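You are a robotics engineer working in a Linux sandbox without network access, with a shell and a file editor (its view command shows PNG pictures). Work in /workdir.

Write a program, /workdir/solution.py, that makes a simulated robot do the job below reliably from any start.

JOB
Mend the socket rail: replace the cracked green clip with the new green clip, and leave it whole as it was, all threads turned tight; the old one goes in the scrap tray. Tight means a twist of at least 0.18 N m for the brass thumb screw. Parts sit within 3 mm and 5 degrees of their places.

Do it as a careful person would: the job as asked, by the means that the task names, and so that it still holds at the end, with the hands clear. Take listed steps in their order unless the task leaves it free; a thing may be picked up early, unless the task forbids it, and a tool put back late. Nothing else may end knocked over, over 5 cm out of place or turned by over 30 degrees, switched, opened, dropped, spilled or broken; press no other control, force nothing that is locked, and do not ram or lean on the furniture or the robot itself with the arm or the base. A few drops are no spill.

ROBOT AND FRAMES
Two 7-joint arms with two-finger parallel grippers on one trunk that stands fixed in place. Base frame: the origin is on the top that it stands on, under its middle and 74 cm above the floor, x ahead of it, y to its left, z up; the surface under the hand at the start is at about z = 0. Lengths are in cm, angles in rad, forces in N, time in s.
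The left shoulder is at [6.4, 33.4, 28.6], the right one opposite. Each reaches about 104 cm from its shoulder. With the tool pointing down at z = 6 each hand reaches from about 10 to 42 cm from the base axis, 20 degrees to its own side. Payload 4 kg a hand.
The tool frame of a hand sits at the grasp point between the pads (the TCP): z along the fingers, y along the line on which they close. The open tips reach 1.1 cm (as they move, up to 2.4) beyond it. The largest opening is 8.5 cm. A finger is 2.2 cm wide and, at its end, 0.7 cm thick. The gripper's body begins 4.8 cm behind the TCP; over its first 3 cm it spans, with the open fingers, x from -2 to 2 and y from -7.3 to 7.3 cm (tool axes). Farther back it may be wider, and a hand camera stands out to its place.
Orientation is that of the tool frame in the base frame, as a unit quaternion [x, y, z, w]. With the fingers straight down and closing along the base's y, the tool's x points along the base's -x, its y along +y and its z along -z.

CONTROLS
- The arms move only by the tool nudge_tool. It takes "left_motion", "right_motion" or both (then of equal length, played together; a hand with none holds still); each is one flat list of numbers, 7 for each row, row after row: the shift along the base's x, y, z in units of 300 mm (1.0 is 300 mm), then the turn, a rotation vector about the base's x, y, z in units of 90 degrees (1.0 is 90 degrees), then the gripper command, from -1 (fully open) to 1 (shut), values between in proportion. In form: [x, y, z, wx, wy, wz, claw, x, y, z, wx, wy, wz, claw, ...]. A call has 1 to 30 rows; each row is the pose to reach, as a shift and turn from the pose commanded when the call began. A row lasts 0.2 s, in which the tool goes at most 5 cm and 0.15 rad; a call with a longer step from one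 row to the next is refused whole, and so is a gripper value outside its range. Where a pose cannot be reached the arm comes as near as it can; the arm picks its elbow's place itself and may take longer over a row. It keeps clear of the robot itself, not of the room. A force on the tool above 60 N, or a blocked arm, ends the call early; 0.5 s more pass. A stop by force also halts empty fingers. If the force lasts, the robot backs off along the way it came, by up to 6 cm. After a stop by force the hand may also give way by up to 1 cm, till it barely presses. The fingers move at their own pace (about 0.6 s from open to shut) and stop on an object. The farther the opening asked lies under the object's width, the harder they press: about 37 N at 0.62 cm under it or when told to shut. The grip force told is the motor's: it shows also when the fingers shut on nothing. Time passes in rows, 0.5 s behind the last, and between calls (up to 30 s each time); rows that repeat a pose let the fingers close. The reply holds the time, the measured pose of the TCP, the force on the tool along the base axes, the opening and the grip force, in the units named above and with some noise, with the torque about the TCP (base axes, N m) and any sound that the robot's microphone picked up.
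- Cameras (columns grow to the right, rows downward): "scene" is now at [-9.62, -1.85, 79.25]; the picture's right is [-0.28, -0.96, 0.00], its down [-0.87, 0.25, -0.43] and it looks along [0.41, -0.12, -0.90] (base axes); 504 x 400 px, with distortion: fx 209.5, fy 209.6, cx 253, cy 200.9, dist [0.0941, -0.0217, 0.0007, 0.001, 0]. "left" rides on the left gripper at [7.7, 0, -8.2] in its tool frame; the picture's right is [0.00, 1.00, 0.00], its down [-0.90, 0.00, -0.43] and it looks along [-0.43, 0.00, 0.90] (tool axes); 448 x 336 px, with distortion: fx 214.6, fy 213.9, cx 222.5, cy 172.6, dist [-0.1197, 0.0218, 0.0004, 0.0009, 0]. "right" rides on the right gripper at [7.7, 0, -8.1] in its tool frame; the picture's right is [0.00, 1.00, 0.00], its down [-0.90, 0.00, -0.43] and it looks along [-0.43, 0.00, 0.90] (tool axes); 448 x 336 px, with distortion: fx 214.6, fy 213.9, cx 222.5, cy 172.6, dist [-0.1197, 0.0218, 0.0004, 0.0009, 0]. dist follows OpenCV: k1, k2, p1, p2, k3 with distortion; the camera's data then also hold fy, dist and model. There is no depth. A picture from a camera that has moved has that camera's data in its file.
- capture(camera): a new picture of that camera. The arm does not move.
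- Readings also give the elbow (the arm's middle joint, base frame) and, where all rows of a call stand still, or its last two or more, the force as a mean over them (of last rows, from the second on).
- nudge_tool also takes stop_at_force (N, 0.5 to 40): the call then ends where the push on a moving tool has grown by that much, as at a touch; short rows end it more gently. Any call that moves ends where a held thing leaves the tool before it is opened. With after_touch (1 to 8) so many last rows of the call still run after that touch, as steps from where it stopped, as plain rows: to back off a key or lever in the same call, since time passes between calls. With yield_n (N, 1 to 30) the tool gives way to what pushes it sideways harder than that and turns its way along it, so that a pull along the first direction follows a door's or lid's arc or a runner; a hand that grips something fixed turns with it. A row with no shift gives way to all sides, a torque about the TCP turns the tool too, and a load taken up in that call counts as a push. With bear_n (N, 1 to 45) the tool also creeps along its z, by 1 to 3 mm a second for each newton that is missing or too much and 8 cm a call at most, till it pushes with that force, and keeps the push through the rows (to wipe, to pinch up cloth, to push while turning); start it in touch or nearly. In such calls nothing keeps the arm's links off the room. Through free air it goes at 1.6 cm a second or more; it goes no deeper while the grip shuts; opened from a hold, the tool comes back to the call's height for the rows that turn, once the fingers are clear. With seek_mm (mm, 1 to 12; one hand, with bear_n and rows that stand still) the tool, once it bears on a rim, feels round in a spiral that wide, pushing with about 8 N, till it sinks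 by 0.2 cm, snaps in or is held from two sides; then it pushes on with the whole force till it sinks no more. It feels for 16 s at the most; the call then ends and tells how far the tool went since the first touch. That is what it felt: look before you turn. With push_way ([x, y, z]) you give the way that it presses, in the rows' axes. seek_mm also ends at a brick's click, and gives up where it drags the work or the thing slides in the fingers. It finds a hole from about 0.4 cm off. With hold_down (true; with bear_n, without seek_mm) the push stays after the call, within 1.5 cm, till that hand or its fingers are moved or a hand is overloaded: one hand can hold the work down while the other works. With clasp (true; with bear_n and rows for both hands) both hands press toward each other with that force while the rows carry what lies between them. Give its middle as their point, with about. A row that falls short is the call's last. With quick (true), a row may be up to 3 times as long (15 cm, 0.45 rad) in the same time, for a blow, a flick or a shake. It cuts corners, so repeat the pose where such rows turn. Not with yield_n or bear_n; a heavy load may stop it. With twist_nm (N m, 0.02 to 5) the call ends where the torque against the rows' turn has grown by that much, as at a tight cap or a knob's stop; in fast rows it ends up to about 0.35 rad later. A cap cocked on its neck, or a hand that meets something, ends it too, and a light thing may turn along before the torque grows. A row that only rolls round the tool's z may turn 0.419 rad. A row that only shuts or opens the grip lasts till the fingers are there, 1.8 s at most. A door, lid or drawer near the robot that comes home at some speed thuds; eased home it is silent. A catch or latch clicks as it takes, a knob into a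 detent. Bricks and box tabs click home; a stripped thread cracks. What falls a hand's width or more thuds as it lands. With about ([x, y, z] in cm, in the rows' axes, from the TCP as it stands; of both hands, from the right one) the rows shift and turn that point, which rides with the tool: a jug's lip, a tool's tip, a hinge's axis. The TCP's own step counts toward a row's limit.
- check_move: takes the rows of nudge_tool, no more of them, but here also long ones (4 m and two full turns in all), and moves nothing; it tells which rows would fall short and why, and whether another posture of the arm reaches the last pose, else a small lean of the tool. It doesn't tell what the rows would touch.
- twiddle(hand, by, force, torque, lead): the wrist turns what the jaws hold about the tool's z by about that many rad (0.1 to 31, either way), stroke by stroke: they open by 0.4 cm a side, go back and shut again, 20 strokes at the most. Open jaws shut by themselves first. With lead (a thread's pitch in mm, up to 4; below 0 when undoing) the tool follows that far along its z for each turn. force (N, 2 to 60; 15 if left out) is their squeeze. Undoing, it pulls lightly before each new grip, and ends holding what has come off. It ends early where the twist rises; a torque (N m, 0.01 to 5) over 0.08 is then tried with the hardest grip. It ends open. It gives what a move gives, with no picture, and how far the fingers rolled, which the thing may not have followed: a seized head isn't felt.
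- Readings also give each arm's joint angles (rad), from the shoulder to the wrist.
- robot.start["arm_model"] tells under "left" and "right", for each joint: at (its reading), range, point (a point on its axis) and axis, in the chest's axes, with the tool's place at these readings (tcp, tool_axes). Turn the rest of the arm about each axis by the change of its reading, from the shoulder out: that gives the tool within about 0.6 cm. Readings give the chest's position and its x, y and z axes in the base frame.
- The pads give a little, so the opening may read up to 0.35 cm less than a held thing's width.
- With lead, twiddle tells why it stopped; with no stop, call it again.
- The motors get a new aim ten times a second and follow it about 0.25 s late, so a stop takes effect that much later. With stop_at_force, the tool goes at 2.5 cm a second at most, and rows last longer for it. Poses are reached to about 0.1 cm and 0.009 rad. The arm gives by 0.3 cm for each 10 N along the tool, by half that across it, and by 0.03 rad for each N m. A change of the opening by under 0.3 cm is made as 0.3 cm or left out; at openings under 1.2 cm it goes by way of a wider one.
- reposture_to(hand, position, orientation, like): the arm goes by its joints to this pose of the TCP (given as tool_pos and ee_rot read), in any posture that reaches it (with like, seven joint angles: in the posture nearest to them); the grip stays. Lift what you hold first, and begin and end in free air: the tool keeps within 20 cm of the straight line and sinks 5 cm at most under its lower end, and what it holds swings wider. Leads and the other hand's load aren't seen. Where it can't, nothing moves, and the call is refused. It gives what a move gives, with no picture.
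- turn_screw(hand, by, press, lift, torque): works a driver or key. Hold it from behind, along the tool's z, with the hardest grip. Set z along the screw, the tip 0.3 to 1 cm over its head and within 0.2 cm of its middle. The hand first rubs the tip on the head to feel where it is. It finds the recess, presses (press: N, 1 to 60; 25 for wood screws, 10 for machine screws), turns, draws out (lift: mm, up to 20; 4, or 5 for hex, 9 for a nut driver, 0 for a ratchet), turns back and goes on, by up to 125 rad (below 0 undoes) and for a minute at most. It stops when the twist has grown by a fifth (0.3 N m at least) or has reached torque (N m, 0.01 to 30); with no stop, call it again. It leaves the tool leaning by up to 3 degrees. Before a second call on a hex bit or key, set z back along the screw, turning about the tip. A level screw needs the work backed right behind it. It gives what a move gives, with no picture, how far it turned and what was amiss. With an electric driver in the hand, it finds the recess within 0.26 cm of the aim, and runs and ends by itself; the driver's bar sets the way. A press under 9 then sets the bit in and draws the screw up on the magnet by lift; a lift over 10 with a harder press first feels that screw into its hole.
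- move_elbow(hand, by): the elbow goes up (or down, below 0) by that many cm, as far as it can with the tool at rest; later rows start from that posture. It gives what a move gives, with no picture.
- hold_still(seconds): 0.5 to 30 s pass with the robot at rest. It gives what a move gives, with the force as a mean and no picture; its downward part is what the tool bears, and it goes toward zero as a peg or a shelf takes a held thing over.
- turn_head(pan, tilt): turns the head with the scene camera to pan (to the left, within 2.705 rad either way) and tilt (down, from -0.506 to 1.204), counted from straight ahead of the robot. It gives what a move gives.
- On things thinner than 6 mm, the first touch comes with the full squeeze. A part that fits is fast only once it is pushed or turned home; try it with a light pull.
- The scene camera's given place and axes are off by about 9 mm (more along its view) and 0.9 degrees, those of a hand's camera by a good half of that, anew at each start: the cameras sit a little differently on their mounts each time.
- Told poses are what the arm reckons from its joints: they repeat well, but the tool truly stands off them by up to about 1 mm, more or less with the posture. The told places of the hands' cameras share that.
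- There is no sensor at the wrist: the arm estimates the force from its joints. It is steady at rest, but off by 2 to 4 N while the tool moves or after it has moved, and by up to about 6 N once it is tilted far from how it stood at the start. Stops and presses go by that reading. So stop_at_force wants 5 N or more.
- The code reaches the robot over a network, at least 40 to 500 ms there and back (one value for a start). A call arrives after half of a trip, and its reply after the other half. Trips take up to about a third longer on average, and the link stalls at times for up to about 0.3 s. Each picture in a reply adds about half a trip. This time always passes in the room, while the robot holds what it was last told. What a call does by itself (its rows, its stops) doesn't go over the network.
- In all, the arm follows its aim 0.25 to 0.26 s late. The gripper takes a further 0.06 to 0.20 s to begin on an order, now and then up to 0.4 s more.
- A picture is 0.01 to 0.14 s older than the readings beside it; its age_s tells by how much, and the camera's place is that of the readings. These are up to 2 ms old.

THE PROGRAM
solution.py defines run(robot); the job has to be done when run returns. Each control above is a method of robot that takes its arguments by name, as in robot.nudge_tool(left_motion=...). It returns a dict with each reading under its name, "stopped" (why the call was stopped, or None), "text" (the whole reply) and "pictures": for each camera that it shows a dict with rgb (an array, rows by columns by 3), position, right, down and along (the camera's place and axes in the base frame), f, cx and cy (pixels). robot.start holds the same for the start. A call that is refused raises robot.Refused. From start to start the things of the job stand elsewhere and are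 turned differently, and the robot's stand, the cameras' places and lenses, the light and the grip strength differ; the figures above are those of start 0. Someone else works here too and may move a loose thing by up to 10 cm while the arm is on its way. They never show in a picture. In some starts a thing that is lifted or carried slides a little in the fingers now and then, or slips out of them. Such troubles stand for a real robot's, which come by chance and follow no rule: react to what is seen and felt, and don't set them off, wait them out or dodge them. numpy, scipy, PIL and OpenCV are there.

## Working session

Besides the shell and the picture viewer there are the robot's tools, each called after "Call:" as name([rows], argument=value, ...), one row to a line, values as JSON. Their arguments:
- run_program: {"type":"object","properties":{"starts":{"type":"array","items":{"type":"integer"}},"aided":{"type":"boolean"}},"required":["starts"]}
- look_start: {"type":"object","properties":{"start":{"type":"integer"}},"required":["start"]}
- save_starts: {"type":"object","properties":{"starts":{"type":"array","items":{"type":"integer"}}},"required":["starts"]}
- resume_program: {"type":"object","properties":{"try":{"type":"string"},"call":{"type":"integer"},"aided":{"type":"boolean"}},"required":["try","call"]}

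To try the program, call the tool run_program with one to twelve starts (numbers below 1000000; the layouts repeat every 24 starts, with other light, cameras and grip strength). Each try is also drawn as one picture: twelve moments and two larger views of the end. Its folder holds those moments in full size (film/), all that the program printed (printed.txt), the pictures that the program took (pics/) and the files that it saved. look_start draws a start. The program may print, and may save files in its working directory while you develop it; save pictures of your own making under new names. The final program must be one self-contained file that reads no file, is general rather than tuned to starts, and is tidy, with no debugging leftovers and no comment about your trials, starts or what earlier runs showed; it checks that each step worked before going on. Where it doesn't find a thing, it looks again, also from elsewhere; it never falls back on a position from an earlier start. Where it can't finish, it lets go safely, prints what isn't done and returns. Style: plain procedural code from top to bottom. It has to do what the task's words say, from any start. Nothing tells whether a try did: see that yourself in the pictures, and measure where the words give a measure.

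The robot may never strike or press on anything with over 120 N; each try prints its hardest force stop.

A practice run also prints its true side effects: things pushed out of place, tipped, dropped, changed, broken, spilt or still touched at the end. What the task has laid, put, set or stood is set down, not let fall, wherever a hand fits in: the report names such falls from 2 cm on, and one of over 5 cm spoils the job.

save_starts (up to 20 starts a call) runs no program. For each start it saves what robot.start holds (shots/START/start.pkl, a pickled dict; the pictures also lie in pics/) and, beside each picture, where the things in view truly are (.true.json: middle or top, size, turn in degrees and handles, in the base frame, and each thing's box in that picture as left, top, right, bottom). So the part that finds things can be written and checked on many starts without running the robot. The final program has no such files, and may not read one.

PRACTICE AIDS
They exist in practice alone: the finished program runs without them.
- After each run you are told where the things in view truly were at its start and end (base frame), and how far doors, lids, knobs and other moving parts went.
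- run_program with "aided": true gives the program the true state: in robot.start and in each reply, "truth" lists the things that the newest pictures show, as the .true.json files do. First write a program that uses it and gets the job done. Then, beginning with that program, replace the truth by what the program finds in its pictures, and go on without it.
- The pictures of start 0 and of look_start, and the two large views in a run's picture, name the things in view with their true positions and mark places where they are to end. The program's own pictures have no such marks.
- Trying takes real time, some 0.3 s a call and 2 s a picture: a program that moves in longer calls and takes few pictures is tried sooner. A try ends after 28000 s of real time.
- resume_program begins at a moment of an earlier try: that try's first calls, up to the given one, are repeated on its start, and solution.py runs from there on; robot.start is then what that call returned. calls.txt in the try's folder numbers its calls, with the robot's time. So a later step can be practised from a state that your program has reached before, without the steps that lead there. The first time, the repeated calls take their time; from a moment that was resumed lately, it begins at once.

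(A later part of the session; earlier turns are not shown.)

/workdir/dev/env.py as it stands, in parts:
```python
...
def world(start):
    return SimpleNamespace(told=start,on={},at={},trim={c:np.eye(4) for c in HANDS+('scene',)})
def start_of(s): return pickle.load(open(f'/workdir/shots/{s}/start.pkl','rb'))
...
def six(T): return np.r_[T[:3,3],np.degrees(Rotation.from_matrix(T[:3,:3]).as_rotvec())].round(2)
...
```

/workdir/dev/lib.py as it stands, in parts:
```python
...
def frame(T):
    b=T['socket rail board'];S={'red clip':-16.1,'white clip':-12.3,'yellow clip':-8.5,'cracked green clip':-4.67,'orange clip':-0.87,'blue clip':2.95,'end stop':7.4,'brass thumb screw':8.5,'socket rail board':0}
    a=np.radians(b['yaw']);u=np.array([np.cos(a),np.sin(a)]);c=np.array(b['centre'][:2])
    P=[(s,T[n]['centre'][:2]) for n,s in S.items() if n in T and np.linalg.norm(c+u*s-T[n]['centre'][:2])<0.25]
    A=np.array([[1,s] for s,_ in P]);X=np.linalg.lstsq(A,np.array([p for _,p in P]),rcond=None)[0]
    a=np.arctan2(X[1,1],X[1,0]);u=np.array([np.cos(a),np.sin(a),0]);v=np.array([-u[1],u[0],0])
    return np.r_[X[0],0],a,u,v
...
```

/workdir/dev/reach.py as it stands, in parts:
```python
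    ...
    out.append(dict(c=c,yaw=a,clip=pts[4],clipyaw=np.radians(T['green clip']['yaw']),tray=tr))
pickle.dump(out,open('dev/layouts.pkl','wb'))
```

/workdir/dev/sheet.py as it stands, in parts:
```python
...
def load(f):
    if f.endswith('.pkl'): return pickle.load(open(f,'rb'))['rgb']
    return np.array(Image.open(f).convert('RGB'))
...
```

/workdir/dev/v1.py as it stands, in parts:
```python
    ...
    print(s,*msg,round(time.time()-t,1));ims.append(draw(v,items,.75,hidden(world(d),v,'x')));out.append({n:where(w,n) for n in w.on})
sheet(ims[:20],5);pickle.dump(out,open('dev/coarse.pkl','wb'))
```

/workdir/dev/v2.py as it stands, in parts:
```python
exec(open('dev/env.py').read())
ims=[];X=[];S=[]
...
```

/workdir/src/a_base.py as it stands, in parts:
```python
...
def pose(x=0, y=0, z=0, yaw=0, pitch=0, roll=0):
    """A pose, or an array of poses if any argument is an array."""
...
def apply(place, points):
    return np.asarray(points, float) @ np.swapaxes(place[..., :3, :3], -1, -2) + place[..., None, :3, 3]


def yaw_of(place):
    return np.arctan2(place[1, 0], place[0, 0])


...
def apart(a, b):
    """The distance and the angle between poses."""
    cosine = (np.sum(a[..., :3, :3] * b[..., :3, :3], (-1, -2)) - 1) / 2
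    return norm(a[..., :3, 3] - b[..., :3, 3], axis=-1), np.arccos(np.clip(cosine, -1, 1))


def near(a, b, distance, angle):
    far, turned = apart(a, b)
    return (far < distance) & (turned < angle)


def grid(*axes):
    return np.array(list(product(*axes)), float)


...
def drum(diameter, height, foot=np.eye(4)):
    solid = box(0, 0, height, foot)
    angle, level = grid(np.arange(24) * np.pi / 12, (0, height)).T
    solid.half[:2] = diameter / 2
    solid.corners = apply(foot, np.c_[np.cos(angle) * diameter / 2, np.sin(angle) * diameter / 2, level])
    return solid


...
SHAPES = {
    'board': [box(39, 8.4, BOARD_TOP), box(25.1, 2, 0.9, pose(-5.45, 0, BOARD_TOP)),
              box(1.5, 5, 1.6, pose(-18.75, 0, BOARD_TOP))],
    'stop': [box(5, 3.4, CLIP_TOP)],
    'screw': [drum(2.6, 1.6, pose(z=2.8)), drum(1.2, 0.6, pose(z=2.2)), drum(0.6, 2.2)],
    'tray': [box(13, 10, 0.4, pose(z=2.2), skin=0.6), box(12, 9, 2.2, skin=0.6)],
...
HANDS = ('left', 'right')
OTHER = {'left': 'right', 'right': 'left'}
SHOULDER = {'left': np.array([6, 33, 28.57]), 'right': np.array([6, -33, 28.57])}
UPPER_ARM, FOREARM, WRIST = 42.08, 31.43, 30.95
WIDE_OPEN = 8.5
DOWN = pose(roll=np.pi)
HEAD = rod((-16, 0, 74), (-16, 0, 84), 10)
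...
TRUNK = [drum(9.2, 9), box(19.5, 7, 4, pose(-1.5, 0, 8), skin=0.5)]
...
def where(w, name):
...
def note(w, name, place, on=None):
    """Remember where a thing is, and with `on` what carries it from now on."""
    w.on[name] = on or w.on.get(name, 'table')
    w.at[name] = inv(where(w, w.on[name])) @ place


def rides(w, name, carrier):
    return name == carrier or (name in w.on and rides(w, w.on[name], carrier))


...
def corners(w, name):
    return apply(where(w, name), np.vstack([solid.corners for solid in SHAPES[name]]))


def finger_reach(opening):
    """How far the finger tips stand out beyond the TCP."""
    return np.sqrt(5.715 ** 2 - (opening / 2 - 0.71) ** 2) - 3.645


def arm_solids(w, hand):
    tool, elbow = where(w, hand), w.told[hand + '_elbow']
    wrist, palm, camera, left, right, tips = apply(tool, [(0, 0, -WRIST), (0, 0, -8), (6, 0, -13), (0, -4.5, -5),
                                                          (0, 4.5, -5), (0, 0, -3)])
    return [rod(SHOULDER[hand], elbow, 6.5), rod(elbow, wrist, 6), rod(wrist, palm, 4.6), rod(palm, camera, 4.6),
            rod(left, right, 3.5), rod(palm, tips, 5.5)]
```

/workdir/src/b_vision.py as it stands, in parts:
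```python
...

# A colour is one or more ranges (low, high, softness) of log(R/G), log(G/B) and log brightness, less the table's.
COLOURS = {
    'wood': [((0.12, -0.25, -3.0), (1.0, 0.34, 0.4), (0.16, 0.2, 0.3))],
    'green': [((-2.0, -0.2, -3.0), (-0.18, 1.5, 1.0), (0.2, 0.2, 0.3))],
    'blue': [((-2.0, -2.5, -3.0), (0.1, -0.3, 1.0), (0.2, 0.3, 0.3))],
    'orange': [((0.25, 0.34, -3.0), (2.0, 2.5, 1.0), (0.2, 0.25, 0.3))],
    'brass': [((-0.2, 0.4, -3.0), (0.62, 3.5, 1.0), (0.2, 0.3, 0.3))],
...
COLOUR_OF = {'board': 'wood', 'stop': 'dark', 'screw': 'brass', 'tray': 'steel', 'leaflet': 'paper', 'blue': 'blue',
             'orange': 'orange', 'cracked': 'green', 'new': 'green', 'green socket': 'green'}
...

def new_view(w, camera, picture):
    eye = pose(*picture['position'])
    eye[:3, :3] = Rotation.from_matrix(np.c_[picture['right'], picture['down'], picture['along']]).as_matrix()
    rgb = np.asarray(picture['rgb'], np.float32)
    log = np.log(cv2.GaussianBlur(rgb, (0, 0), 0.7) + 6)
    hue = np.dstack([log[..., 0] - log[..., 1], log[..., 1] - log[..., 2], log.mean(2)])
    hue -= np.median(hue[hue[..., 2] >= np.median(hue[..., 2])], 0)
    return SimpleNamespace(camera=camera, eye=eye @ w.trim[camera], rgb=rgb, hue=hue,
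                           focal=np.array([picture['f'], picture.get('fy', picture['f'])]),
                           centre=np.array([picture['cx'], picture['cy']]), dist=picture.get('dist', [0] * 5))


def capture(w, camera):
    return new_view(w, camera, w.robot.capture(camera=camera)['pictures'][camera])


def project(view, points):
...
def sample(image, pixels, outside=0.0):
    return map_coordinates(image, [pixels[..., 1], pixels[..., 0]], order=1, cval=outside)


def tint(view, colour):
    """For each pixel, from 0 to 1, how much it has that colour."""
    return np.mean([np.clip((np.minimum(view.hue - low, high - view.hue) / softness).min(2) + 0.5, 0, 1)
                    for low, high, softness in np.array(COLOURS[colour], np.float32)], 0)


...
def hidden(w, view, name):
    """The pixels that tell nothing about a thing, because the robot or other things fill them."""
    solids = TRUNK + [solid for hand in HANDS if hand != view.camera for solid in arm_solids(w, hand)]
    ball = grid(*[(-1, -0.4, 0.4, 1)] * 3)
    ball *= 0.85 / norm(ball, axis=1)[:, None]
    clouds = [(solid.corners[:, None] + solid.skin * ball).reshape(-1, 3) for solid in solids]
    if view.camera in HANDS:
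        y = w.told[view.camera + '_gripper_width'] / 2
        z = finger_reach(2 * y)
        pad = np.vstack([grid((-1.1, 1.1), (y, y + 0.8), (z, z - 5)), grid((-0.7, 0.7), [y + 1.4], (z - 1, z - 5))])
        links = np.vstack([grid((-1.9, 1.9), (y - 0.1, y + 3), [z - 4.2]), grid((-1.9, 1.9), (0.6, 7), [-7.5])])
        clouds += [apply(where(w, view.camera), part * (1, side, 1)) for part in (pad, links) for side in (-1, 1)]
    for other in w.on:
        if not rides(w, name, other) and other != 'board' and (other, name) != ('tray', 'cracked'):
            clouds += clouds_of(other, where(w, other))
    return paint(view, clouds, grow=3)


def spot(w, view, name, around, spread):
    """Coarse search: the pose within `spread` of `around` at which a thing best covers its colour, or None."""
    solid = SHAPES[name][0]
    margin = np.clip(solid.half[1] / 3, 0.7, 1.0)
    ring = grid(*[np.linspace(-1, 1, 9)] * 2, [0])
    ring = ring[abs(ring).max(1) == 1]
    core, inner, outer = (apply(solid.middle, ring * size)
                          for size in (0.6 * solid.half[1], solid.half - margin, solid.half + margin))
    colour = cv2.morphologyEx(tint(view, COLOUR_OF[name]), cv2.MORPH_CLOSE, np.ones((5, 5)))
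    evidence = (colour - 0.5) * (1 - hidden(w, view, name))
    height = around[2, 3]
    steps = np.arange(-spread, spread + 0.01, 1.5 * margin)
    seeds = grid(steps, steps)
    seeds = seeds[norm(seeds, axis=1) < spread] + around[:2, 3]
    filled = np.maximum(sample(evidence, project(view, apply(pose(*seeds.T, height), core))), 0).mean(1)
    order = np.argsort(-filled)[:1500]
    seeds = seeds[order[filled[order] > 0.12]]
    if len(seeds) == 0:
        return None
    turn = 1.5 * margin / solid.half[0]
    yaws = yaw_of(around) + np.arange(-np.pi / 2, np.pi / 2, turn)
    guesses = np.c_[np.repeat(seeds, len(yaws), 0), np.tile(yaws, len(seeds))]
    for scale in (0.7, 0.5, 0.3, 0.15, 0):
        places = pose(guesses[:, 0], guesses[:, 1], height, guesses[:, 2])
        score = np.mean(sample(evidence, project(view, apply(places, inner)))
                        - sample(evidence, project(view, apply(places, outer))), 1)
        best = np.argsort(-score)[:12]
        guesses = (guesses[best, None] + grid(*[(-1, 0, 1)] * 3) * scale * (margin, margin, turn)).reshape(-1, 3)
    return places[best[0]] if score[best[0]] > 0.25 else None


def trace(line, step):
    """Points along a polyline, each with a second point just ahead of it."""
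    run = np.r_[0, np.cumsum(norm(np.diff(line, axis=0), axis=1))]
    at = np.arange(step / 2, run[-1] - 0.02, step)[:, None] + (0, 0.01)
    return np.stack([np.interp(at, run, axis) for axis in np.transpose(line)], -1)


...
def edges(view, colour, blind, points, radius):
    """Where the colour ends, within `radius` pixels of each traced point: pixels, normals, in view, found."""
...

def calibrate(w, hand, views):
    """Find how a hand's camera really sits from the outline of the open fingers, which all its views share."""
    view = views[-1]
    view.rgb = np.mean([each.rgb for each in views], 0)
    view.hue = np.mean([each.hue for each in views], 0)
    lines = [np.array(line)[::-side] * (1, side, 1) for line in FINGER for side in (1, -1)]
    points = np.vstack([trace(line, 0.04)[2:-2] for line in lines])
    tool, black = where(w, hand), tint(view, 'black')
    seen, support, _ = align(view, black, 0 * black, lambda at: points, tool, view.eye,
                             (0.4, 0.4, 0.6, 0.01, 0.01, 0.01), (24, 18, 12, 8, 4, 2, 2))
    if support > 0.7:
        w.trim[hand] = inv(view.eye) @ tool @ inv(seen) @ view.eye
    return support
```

View /workdir/pics/a.png

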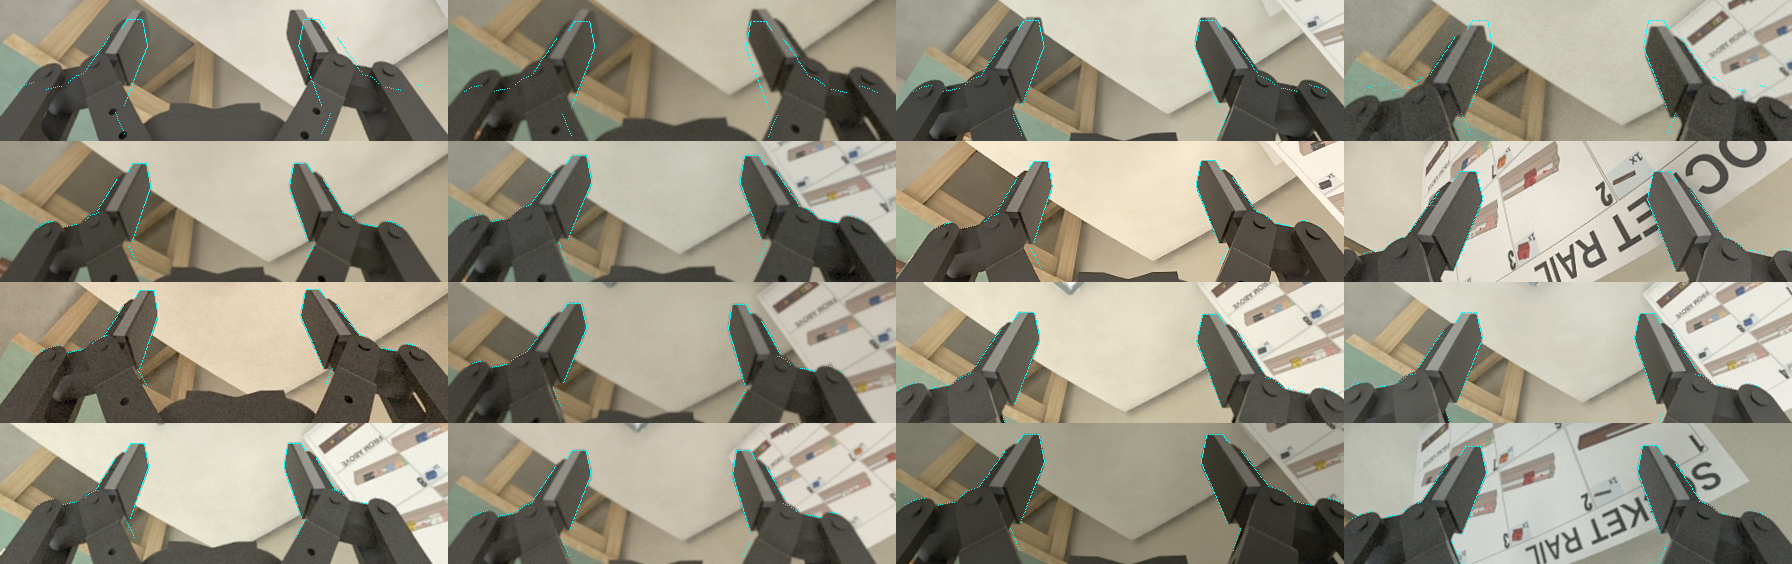

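```bash
cd /workdir; cat > dev/v3.py <<'E'
exec(open('dev/env.py').read())
src=open('src/b_vision.py').read();exec(src[src.index('def spot'):src.index('def trace')].replace("places[best[0]] if score[best[0]] > 0.25 else None","places[best[0]],score[best[0]]").replace('return None','return None,0'))
C=pickle.load(open('dev/coarse.pkl','rb'));L=pickle.load(open('dev/layouts.pkl','rb'));A,B=COLOURS['steel']
for var in ([A],[A,A,B],[((-0.16, -0.28, -1.6), (-0.015, 0.02, 1.5), (0.05, 0.1, 0.3))]):
    COLOURS['steel']=var;o=[]
    for s in range(24):
        d=start_of(s);w=world(d);v=new_view(w,'scene',d['pictures']['scene'])
        for n in('board','leaflet'):note(w,n,C[s][n])
        p,sc=spot(w,v,'tray',pose(*L[s]['tray']),4)
        if p is not None:note(w,'tray',p);SHAPES['x']=SHAPES['tray'];COLOUR_OF['x']='steel'
        o.append((sc,spot(w,v,'x',C[s]['board'],50)[1]))
    print((np.array(o).T*100).astype(int))
E
python dev/v3.py
cat > dev/v4.py <<'E'
exec(open('dev/env.py').read())
from scipy.sparse import lil_matrix
src=open('src/b_vision.py').read();exec(src[src.index('def calibrate'):].replace('support > 0.7','True'))
P0=np.vstack(FINGER);cut=np.cumsum([len(l) for l in FINGER])[:-1];P0[:2]=[(-1.0,3.75,-4.4),(-1.0,4.5,-3.3)];P=P0.copy()
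def pts(P):
    t=np.linspace(.15,.85,10)[:,None,None]+np.array([0,.01])[:,None]
    return np.vstack([a+(b-a)*t for l in np.split(P,cut)[1:] for k in(1,-1) for m in [l[::-k]*(1,k,1)] for a,b in zip(m,m[1:])])
for it in range(2):
    FINGER=np.split(P,cut)[1:];obs=[]
    for s in range(24):
      for h in HANDS:
        d=start_of(s);w=world(d);v=new_view(w,h,d['pictures'][h]);sup=calibrate(w,h,[v]);v=new_view(w,h,d['pictures'][h]);v.eye=inv(where(w,h))@v.eye
        t=tint(v,'black');px,n,sh,f=edges(v,t,0*t,pts(P),3);v.rgb=v.hue=None;obs.append((v,px,n,f&sh,sup,six(w.trim[h])))
    print(np.round([o[4] for o in obs],2),np.mean([o[5] for o in obs],0).round(2),np.std([o[5] for o in obs],0).round(2))
    def res(x):
        Q=pts(x[:P.size].reshape(-1,3))[:,0];X=x[P.size:].reshape(-1,6)
        return np.concatenate([np.sum((project(o[0],q)-o[1])*o[2],1)*o[3] for o,q in zip(obs,apply(pose(*X.T),Q))]+[(x[:P.size]-P0.ravel())*3,(X.mean(0)*[30,30,30,300,300,300])])
    r=least_squares(res,np.r_[P.ravel(),np.zeros(288)],loss='soft_l1',f_scale=.5,x_scale='jac',max_nfev=8);P=r.x[:P.size].reshape(-1,3);print('med',np.median(abs(r.fun[r.fun!=0])))
print([l.round(2).tolist() for l in np.split(P,cut)[1:]])
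E
time python dev/v4.py
```

```text
[[62  0 65 56 57 69 30 32 57 61 67 59  0 55 66 70 74 61 68 60 42 31 59 46]
 [ 0  0  0  0  0  0  0  0  0  0  0  0  0  0 19  0  0  0  0  0  0  0  0  0]]
[[49  0 49 46 46 55  0  0 46 47 51 43  0 44 53 54 55 47 57 46 31  0 43 34]
 [ 0  0  0  0  0  0  0  0  0  0  0  0  0  0 14  0  0  0  0  0  0 17  0  0]]
[[72  0 72 59 62 79 35 37 66 67 78 64  0 63 78 82 86 68 80 68 48 36 61 51]
 [ 0  0  0  0  0  0  0  0  0  0  0  0  0  0 17  0  0  0  0  0  0  0  0  0]]
[0.86 0.44 0.95 0.79 0.74 0.77 0.88 0.9  0.96 0.72 0.88 0.88 0.96 0.9  0.84 0.8  0.89 0.89 0.98 0.89 0.89 0.82 0.87 0.47 0.86 0.8  0.89 0.9  0.88 0.89 0.87 0.85 0.94
 0.85 0.87 0.82 0.89 0.89 0.88 0.81 0.91 0.76 0.83 0.76 0.85 0.78 0.86 0.67] [ 0.02 -0.02 -0.2  -0.04  0.25 -0.07] [0.31 0.3  0.73 0.43 0.41 0.3 ]
med 0.1292147559085018
[0.91 0.48 0.97 0.86 0.86 0.87 0.93 0.95 0.94 0.76 0.93 0.95 0.96 0.93 0.88 0.86 0.95 0.94 0.99 0.96 0.95 0.86 0.93 0.52 0.9  0.86 0.93 0.96 0.93 0.94 0.94 0.89 0.98
 0.91 0.92 0.86 0.95 0.95 0.93 0.84 0.93 0.8  0.93 0.85 0.9  0.84 0.91 0.73] [ 0.08  0.06 -0.28  0.33 -0.03  0.06] [0.38 0.6  1.09 2.44 1.15 0.74]
med 0.11341207901159522
[[[-0.89, 4.2, -2.84], [-0.87, 4.19, 0.75], [1.06, 4.17, 0.73], [0.93, 5.06, 0.79], [0.69, 5.06, 0.48]], [[0.88, 5.61, -0.3], [0.98, 5.47, -2.25]], [[1.39, 5.12, -3.11], [1.41, 5.33, -3.29], [1.43, 5.4, -3.45]], [[0.92, 5.92, -3.38], [0.9, 6.56, -3.6]], [[1.44, 6.69, -3.76], [1.47, 6.92, -3.86], [1.37, 7.25, -4.1]]]
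real	0m24.889s
user	0m27.848s
sys	0m0.498s
```

```bash
cd /workdir; python - <<'E'
b=open('src/b_vision.py').read()
i=b.index('# A colour is');j=b.index('def new_view')
b=b[:i]+'''# A colour is a range (low, high, softness) of log(R/G), log(G/B) and log brightness, each less the table's.
COLOURS = {
    'wood': ((0.12, -0.25, -3.0), (1.0, 0.34, 0.4), (0.16, 0.2, 0.3)),
    'green': ((-2.0, -0.2, -3.0), (-0.18, 1.5, 1.0), (0.2, 0.2, 0.3)),
    'blue': ((-2.0, -2.5, -3.0), (0.1, -0.2, 1.0), (0.2, 0.3, 0.3)),
    'orange': ((0.25, 0.3, -3.0), (2.0, 2.5, 1.0), (0.2, 0.25, 0.3)),
    'brass': ((-0.2, 0.4, -3.0), (0.62, 3.5, 1.0), (0.2, 0.3, 0.3)),
    'dark': ((-0.35, -0.5, -5.0), (0.14, 0.4, -0.55), (0.2, 0.2, 0.4)),
    'black': ((-0.6, -0.6, -5.0), (0.4, 0.4, -0.85), (0.3, 0.3, 0.7)),
    'shade': ((-1.0, -1.0, -5.0), (1.5, 1.5, -1.45), (0.3, 0.3, 0.9)),
    'paper': ((-0.1, -0.2, -0.7), (0.1, -0.02, 1.5), (0.1, 0.09, 0.3)),
    'steel': ((-0.16, -0.28, -1.6), (-0.015, 0.02, 1.5), (0.05, 0.1, 0.3)),
}
COLOUR_OF = {'board': 'wood', 'hole': 'shade', 'stop': 'dark', 'screw': 'brass', 'tray': 'steel', 'leaflet': 'paper',
             'blue': 'blue', 'orange': 'orange', 'cracked': 'green', 'new': 'green', 'green socket': 'green'}

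# The outline of a wide open finger and its links as the hand's camera sees it, in the tool frame.
FINGER = [[(-0.89, 4.2, -2.84), (-0.87, 4.19, 0.75), (1.06, 4.17, 0.73), (0.93, 5.06, 0.79), (0.69, 5.06, 0.48)],
          [(0.88, 5.61, -0.3), (0.98, 5.47, -2.25)],
          [(1.39, 5.12, -3.11), (1.41, 5.33, -3.29), (1.43, 5.4, -3.45)],
          [(0.92, 5.92, -3.38), (0.9, 6.56, -3.6)],
          [(1.44, 6.69, -3.76), (1.47, 6.92, -3.86), (1.37, 7.25, -4.1)]]


'''+b[j:]
b=b.replace("""    return np.mean([np.clip((np.minimum(view.hue - low, high - view.hue) / softness).min(2) + 0.5, 0, 1)
                    for low, high, softness in np.array(COLOURS[colour], np.float32)], 0)
""","""    low, high, softness = np.array(COLOURS[colour], np.float32)
    return np.clip((np.minimum(view.hue - low, high - view.hue) / softness).min(2) + 0.5, 0, 1)
""")
i=b.index('def spot');j=b.index('def trace')
b=b[:i]+'''def spot(w, view, name, around, spread):
    """Coarse search: the pose within `spread` of `around` at which a thing best covers its colour, or None."""
    solid = SHAPES[name][0]
    margin = np.clip(solid.half[1] / 3, 0.7, 1.0)
    ring = grid(*[np.linspace(-1, 1, 9)] * 2, [0])
    ring = ring[abs(ring).max(1) == 1]
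    colour = cv2.morphologyEx(tint(view, COLOUR_OF[name]), cv2.MORPH_CLOSE, np.ones((5, 5)))
    evidence = (colour - 0.5) * (1 - hidden(w, view, name))

    def along_ring(size):
        return sample(evidence, project(view, apply(places @ solid.middle, ring * size)))

    steps = np.arange(-spread, spread, 1.5 * margin)
    seeds = grid(steps, steps)
    seeds = seeds[norm(seeds, axis=1) < spread] + around[:2, 3]
    places = pose(*seeds.T, around[2, 3])
    filled = np.maximum(along_ring(0.6 * solid.half[1]), 0).mean(1)
    order = np.argsort(along_ring(1.4 * solid.half[0]).mean(1) / 2 - filled)
    seeds = seeds[order[filled[order] > 0.12][:1500]]
    if len(seeds) == 0:
        return None
    turn = 1.5 * margin / solid.half[0]
    yaws = yaw_of(around) + np.arange(-np.pi / 2, np.pi / 2, turn)
    guesses = np.c_[np.repeat(seeds, len(yaws), 0), np.tile(yaws, len(seeds))]
    for scale in (0.7, 0.5, 0.3, 0.15, 0):
        places = pose(guesses[:, 0], guesses[:, 1], around[2, 3], guesses[:, 2])
        score = np.mean(along_ring(solid.half - margin) - along_ring(solid.half + margin), 1)
        best = np.argsort(-score)[:12]
        guesses = (guesses[best, None] + grid(*[(-1, 0, 1)] * 3) * scale * (margin, margin, turn)).reshape(-1, 3)
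    return places[best[0]] if score[best[0]] > 0.27 else None


'''+b[j:]
b=b.replace("and other != 'board' and","and other not in ('board', 'hole') and")
open('src/b_vision.py','w').write(b)
a=open('src/a_base.py').read()
a=a.replace("    'stop': [box","    'hole': [drum(0.66, 0.01)],\n    'stop': [box")
open('src/a_base.py','w').write(a)
E
cat > src/c_motion.py <<'E'


# ---------------------------------------------------------------- moving

def to_arm(hand, tools):
    """Tool poses as their arm sees them: the wrist's bearing and distance, the TCP's height, pitch, lean and roll."""
    x, y, _ = (tools[:, :3, 3] - WRIST * tools[:, :3, 2] - SHOULDER[hand]).T
    angles = Rotation.from_matrix((pose(yaw=-np.arctan2(y, x)) @ tools @ DOWN)[:, :3, :3]).as_euler('YXZ')
    return np.c_[np.arctan2(y, x), np.hypot(x, y), tools[:, 2, 3], angles]


def from_arm(hand, values):
    tools = pose(z=values[:, 2], yaw=values[:, 0])
    wrist = SHOULDER[hand][:2] + values[:, 1:2] * tools[:, :2, 0]
    tools[:, :3, :3] = tools[:, :3, :3] @ Rotation.from_euler('YXZ', values[:, 3:]).as_matrix() @ DOWN[:3, :3]
    tools[:, :2, 3] = wrist + WRIST * tools[:, :2, 2]
    return tools


def stretch(hand, tools):
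    return norm(tools[:, :3, 3] - WRIST * tools[:, :3, 2] - SHOULDER[hand], axis=1)


def way_to(w, hand, tools):
    """How much work it is to get the hand to these poses, the other hand's making way included."""
    change = to_arm(hand, tools) - to_arm(hand, where(w, hand)[None])
    return abs(change) @ (0.2, 0.005, 0.005, 0.2, 0.2, 0.2) + (0 if w.parked[OTHER[hand]] else 0.7)


def room_around(w, points, fixed, ignore=None):
    """The distance from points to the nearest of the fixed solids and the things, save what `ignore` carries."""
    solids = [(solid.middle, solid) for solid in fixed]
    for name in w.on:
        if not rides(w, name, ignore):
            place = where(w, name)
            solids += [(place @ solid.middle, solid) for solid in SHAPES[name]]
    flat = np.ascontiguousarray(points.reshape(-1, 3).T)
    room = np.full(flat.shape[1], np.inf)
    for middle, solid in solids:
        beyond = np.maximum(abs(middle[:3, :3].T @ (flat - middle[:3, 3:])) - solid.half[:, None], 0)
        room = np.minimum(room, np.sqrt((beyond * beyond).sum(0)) - solid.skin)
    return room.reshape(points.shape[:-1])


def hand_balls(opening):
    """The hand as balls in the tool frame: x, y, z, radius."""
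    y, z = opening / 2, finger_reach(opening)
    side = np.array([(0.8, y + 0.35, z - 0.3, 0.35), (-0.8, y + 0.35, z - 0.3, 0.35), (0, y + 0.7, z - 1.6, 0.8),
                     (0, y + 0.7, z - 3, 0.9), (1.2, y + 0.6, z - 4.7, 0.9), (-1.2, y + 0.6, z - 4.7, 0.9),
                     (0, y + 2, z - 5.6, 1.4), (0, 5.2, -8, 1.8), (5.5, 2.5, -17, 3)])
    middle = [(0, 0, -10.5, 4.3), (0, 0, -15, 4.6), (0, 0, -20, 4.6), (0, 0, -25, 4.8), (7.7, 0, -9.5, 2.5),
              (6, 0, -12.5, 2.5)]
    return np.vstack([side, side * (1, -1, 1, 1), middle])


def load_balls(w, hand):
    points = np.vstack([apply(inv(where(w, hand)) @ where(w, name) @ solid.middle, grid(*[(-1, 0, 1)] * 2, (-1, 1)) * solid.half)
                        for name in riders(w, hand) for solid in SHAPES[name][:2]] + [np.zeros((0, 3))])
    return np.c_[points, np.full(len(points), 0.45)]


def clearance(w, hand, tools, balls, ignore=None):
    """For each tool pose, the room round the arm and the hand's balls; below 0 where it collides or can't reach."""
    shoulder, span = SHOULDER[hand], stretch(hand, tools)
    bearing, radius, _, _, lean, roll = to_arm(hand, tools).T
    wrist = tools[:, :3, 3] - WRIST * tools[:, :3, 2]
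    rise = np.arctan2(wrist[:, 2] - shoulder[2], radius)
    rise += np.arccos(np.clip((UPPER_ARM ** 2 + span ** 2 - FOREARM ** 2) / (2 * UPPER_ARM * span), -1, 1))
    elbow = shoulder + UPPER_ARM * np.c_[np.cos(rise) * np.cos(bearing), np.cos(rise) * np.sin(bearing), np.sin(rise)]
    able = ((span > 25.3) & (span < 72.7) & (abs(bearing) < 2.8) & (abs(roll) + abs(lean) < 2.8)
            & (np.sum((wrist - elbow) * tools[:, :3, 2], 1) > -0.37 * FOREARM))
    wrist, elbow, along = wrist[able, None], elbow[able, None], np.linspace(0, 1, 6)[:, None]
    points = np.concatenate([apply(tools[able], balls[:, :3]), wrist + along * (elbow - wrist),
                             elbow + along[1:4] * (shoulder - elbow)], 1)
    radii = np.r_[balls[:, 3], [6] * 9]
    room = np.min([room_around(w, points, TRUNK + [HEAD] + arm_solids(w, OTHER[hand]), ignore or hand),
                   points[..., 2], (w.wall_offsets - points[..., :2] @ w.wall_normals.T).min(2)], 0)
    result = np.full(len(tools), -np.inf)
    result[able] = ((room - radii) * np.where(radii < 1, 5, 1)).min(1)
    return result


def follow(w, hand, tools, opening=None, **options):
    """Send the tool through poses, one a row. False if the arm was stopped or fell short."""
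    if opening is not None:
        w.jaws[hand] = opening
    for first in range(0, len(tools), 20):
        start, part = where(w, hand), np.asarray(tools)[first:first + 20]
        turns = Rotation.from_matrix(part[:, :3, :3] @ start[:3, :3].T).as_rotvec()
        rows = np.c_[(part[:, :3, 3] - start[:3, 3]) / 30, turns / (np.pi / 2),
                     np.full(len(part), 1 - 2 * w.jaws[hand] / WIDE_OPEN)]
        w.told = w.robot.nudge_tool(**{hand + '_motion': np.vstack([rows, rows[-1]]).ravel().tolist()}, **options)
        if w.told['stopped'] or not near(where(w, hand), part[-1], 0.6, 0.05):
            return False
    return True


def line(start, goal, step):
    distance, angle = apart(start, goal)
    share = np.linspace(0, 1, int(max(distance / step, angle / 0.12)) + 2)[1:, None]
    turn = Rotation.from_matrix(goal[:3, :3] @ start[:3, :3].T).as_rotvec()
    tools = pose(*(start[:3, 3] + share * (goal[:3, 3] - start[:3, 3])).T)
    tools[:, :3, :3] = Rotation.from_rotvec(share * turn).as_matrix() @ start[:3, :3]
    return tools


def glide(w, hand, goal, step=2.0, **options):
    return follow(w, hand, line(where(w, hand), goal, step), **options)


def set_jaws(w, hand, opening):
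    if opening != w.jaws[hand]:
        follow(w, hand, [where(w, hand)] * 3, opening)


def sweep(hand, keys, step):
    """Tool poses along the legs between key poses, which are given as the arm sees them, with a halt at each."""
    legs = [keys[:1]]
    for a, b in zip(keys, keys[1:]):
        rough = from_arm(hand, np.linspace(a, b, 6))
        distance, angle = apart(rough[1:], rough[:-1])
        count = 5 * max(distance.max() / step, angle.max() / min(0.13, 0.08 * step))
        if count > 0.02:
            legs += [np.linspace(a, b, int(count) + 2)[1:], [b]]
    return from_arm(hand, np.vstack(legs + [keys[-1]]))


def route(w, hand, start, goal, balls):
    """Key poses of a short and low free way from start to goal, or None."""
    ends = np.array([start, goal])
    a, b = to_arm(hand, ends)
    wanted = min(0.5, clearance(w, hand, ends, balls).clip(-3).min() - 0.05)
    detours = np.random.default_rng(0).normal(size=(40, 6)) * (0.3, 10, 0, 0.2, 0.1, 0.5)
    detours[0] = 0
    length = apart(start, goal)[0]
    plans = sorted(product((0, 1.2, 2.4, 4, 6, 8, 11, 15, 20, 26, 34), detours),
                   key=lambda plan: plan[0] * (2 + length / 10) + norm(plan[1] * (a[1], 1, 0, 30, 30, 10)))
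    for lift, detour in plans:
        keys = np.array([a, a, (a + b) / 2 + detour, b, b] if detour.any() else [a, a, b, b])
        keys[1:-1, 2] = np.maximum(keys[1:-1, 2], min(a[2], b[2]) + lift)
        if all(clearance(w, hand, tools[~near(tools, start, 1, 0.1)], balls).min(initial=9) >= wanted
               for tools in (sweep(hand, keys, 1.2),)):
            return keys
    return None


def travel(w, hand, goal, opening=None):
    """Take the hand, and what it holds, round everything to a pose. False if it didn't get there."""
    opening = opening or w.jaws[hand]
    balls = np.vstack([hand_balls(width) for width in {opening, w.jaws[hand]}] + [load_balls(w, hand)])
    keys = route(w, hand, where(w, hand), goal, balls)
    w.parked[hand] = False
    return keys is not None and follow(w, hand, sweep(hand, keys, 2.0 if riders(w, hand) else 4.0), opening,
                                       )


def park(w, hand):
    """Take a hand as far out of the work's way as the room allows."""
    if w.parked[hand]:
        return
    tools = from_arm(hand, grid(np.arange(-1.5, 1.6, 0.15), (26, 33), (26, 34), [0], [0], [0]))
    work = np.vstack([corners(w, name) for name in ('board', 'tray', 'new') if name in w.on])
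    away = norm(tools[:, None, :2, 3] - work[:, :2], axis=2).min(1)
    merit = np.minimum(away, 40) / 4 - way_to(w, hand, tools) + tools[:, 2, 3] / 8
    merit[clearance(w, hand, tools, hand_balls(WIDE_OPEN)) < 0.5] = -np.inf
    if not any(merit[k] > -np.inf and travel(w, hand, tools[k]) for k in np.argsort(-merit)[:8]):
        raise RuntimeError(f'the {hand} hand finds no way to a resting place')
    w.parked[hand] = True


def visit(w, point, distance, hands=HANDS, skip=0):
    """Bring a hand's camera over a point on the table. Gives the hand, or None if no hand can look there."""
    yaw, pitch = grid(np.arange(12) * np.pi / 6, (0, 0.25, 0.5, 0.75)).T
    tools = pose(*point[:2], 2, yaw, -pitch) @ DOWN @ pose(z=-distance)
    eyes = apply(tools, [(7.7, 0, -8.2)])
    sight = eyes + np.linspace(0, 0.85, 12)[:, None] * ((*point[:2], 2) - eyes)
    open_sight = np.minimum(room_around(w, sight, TRUNK).min(1), 3)
    options = []
    for hand in hands:
        cost = way_to(w, hand, tools) + abs(pitch - 0.25) - open_sight + np.maximum(32 - stretch(hand, tools), 0) / 8
        free = clearance(w, hand, tools, hand_balls(WIDE_OPEN)) > 1
        options += [(cost[k], hand, k) for k in np.flatnonzero(free)]
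    for _, hand, k in sorted(options)[skip:skip + 4]:
        park(w, OTHER[hand])
        if travel(w, hand, tools[k], WIDE_OPEN):
            return hand
    return None
E
```

```text
(no output)
```

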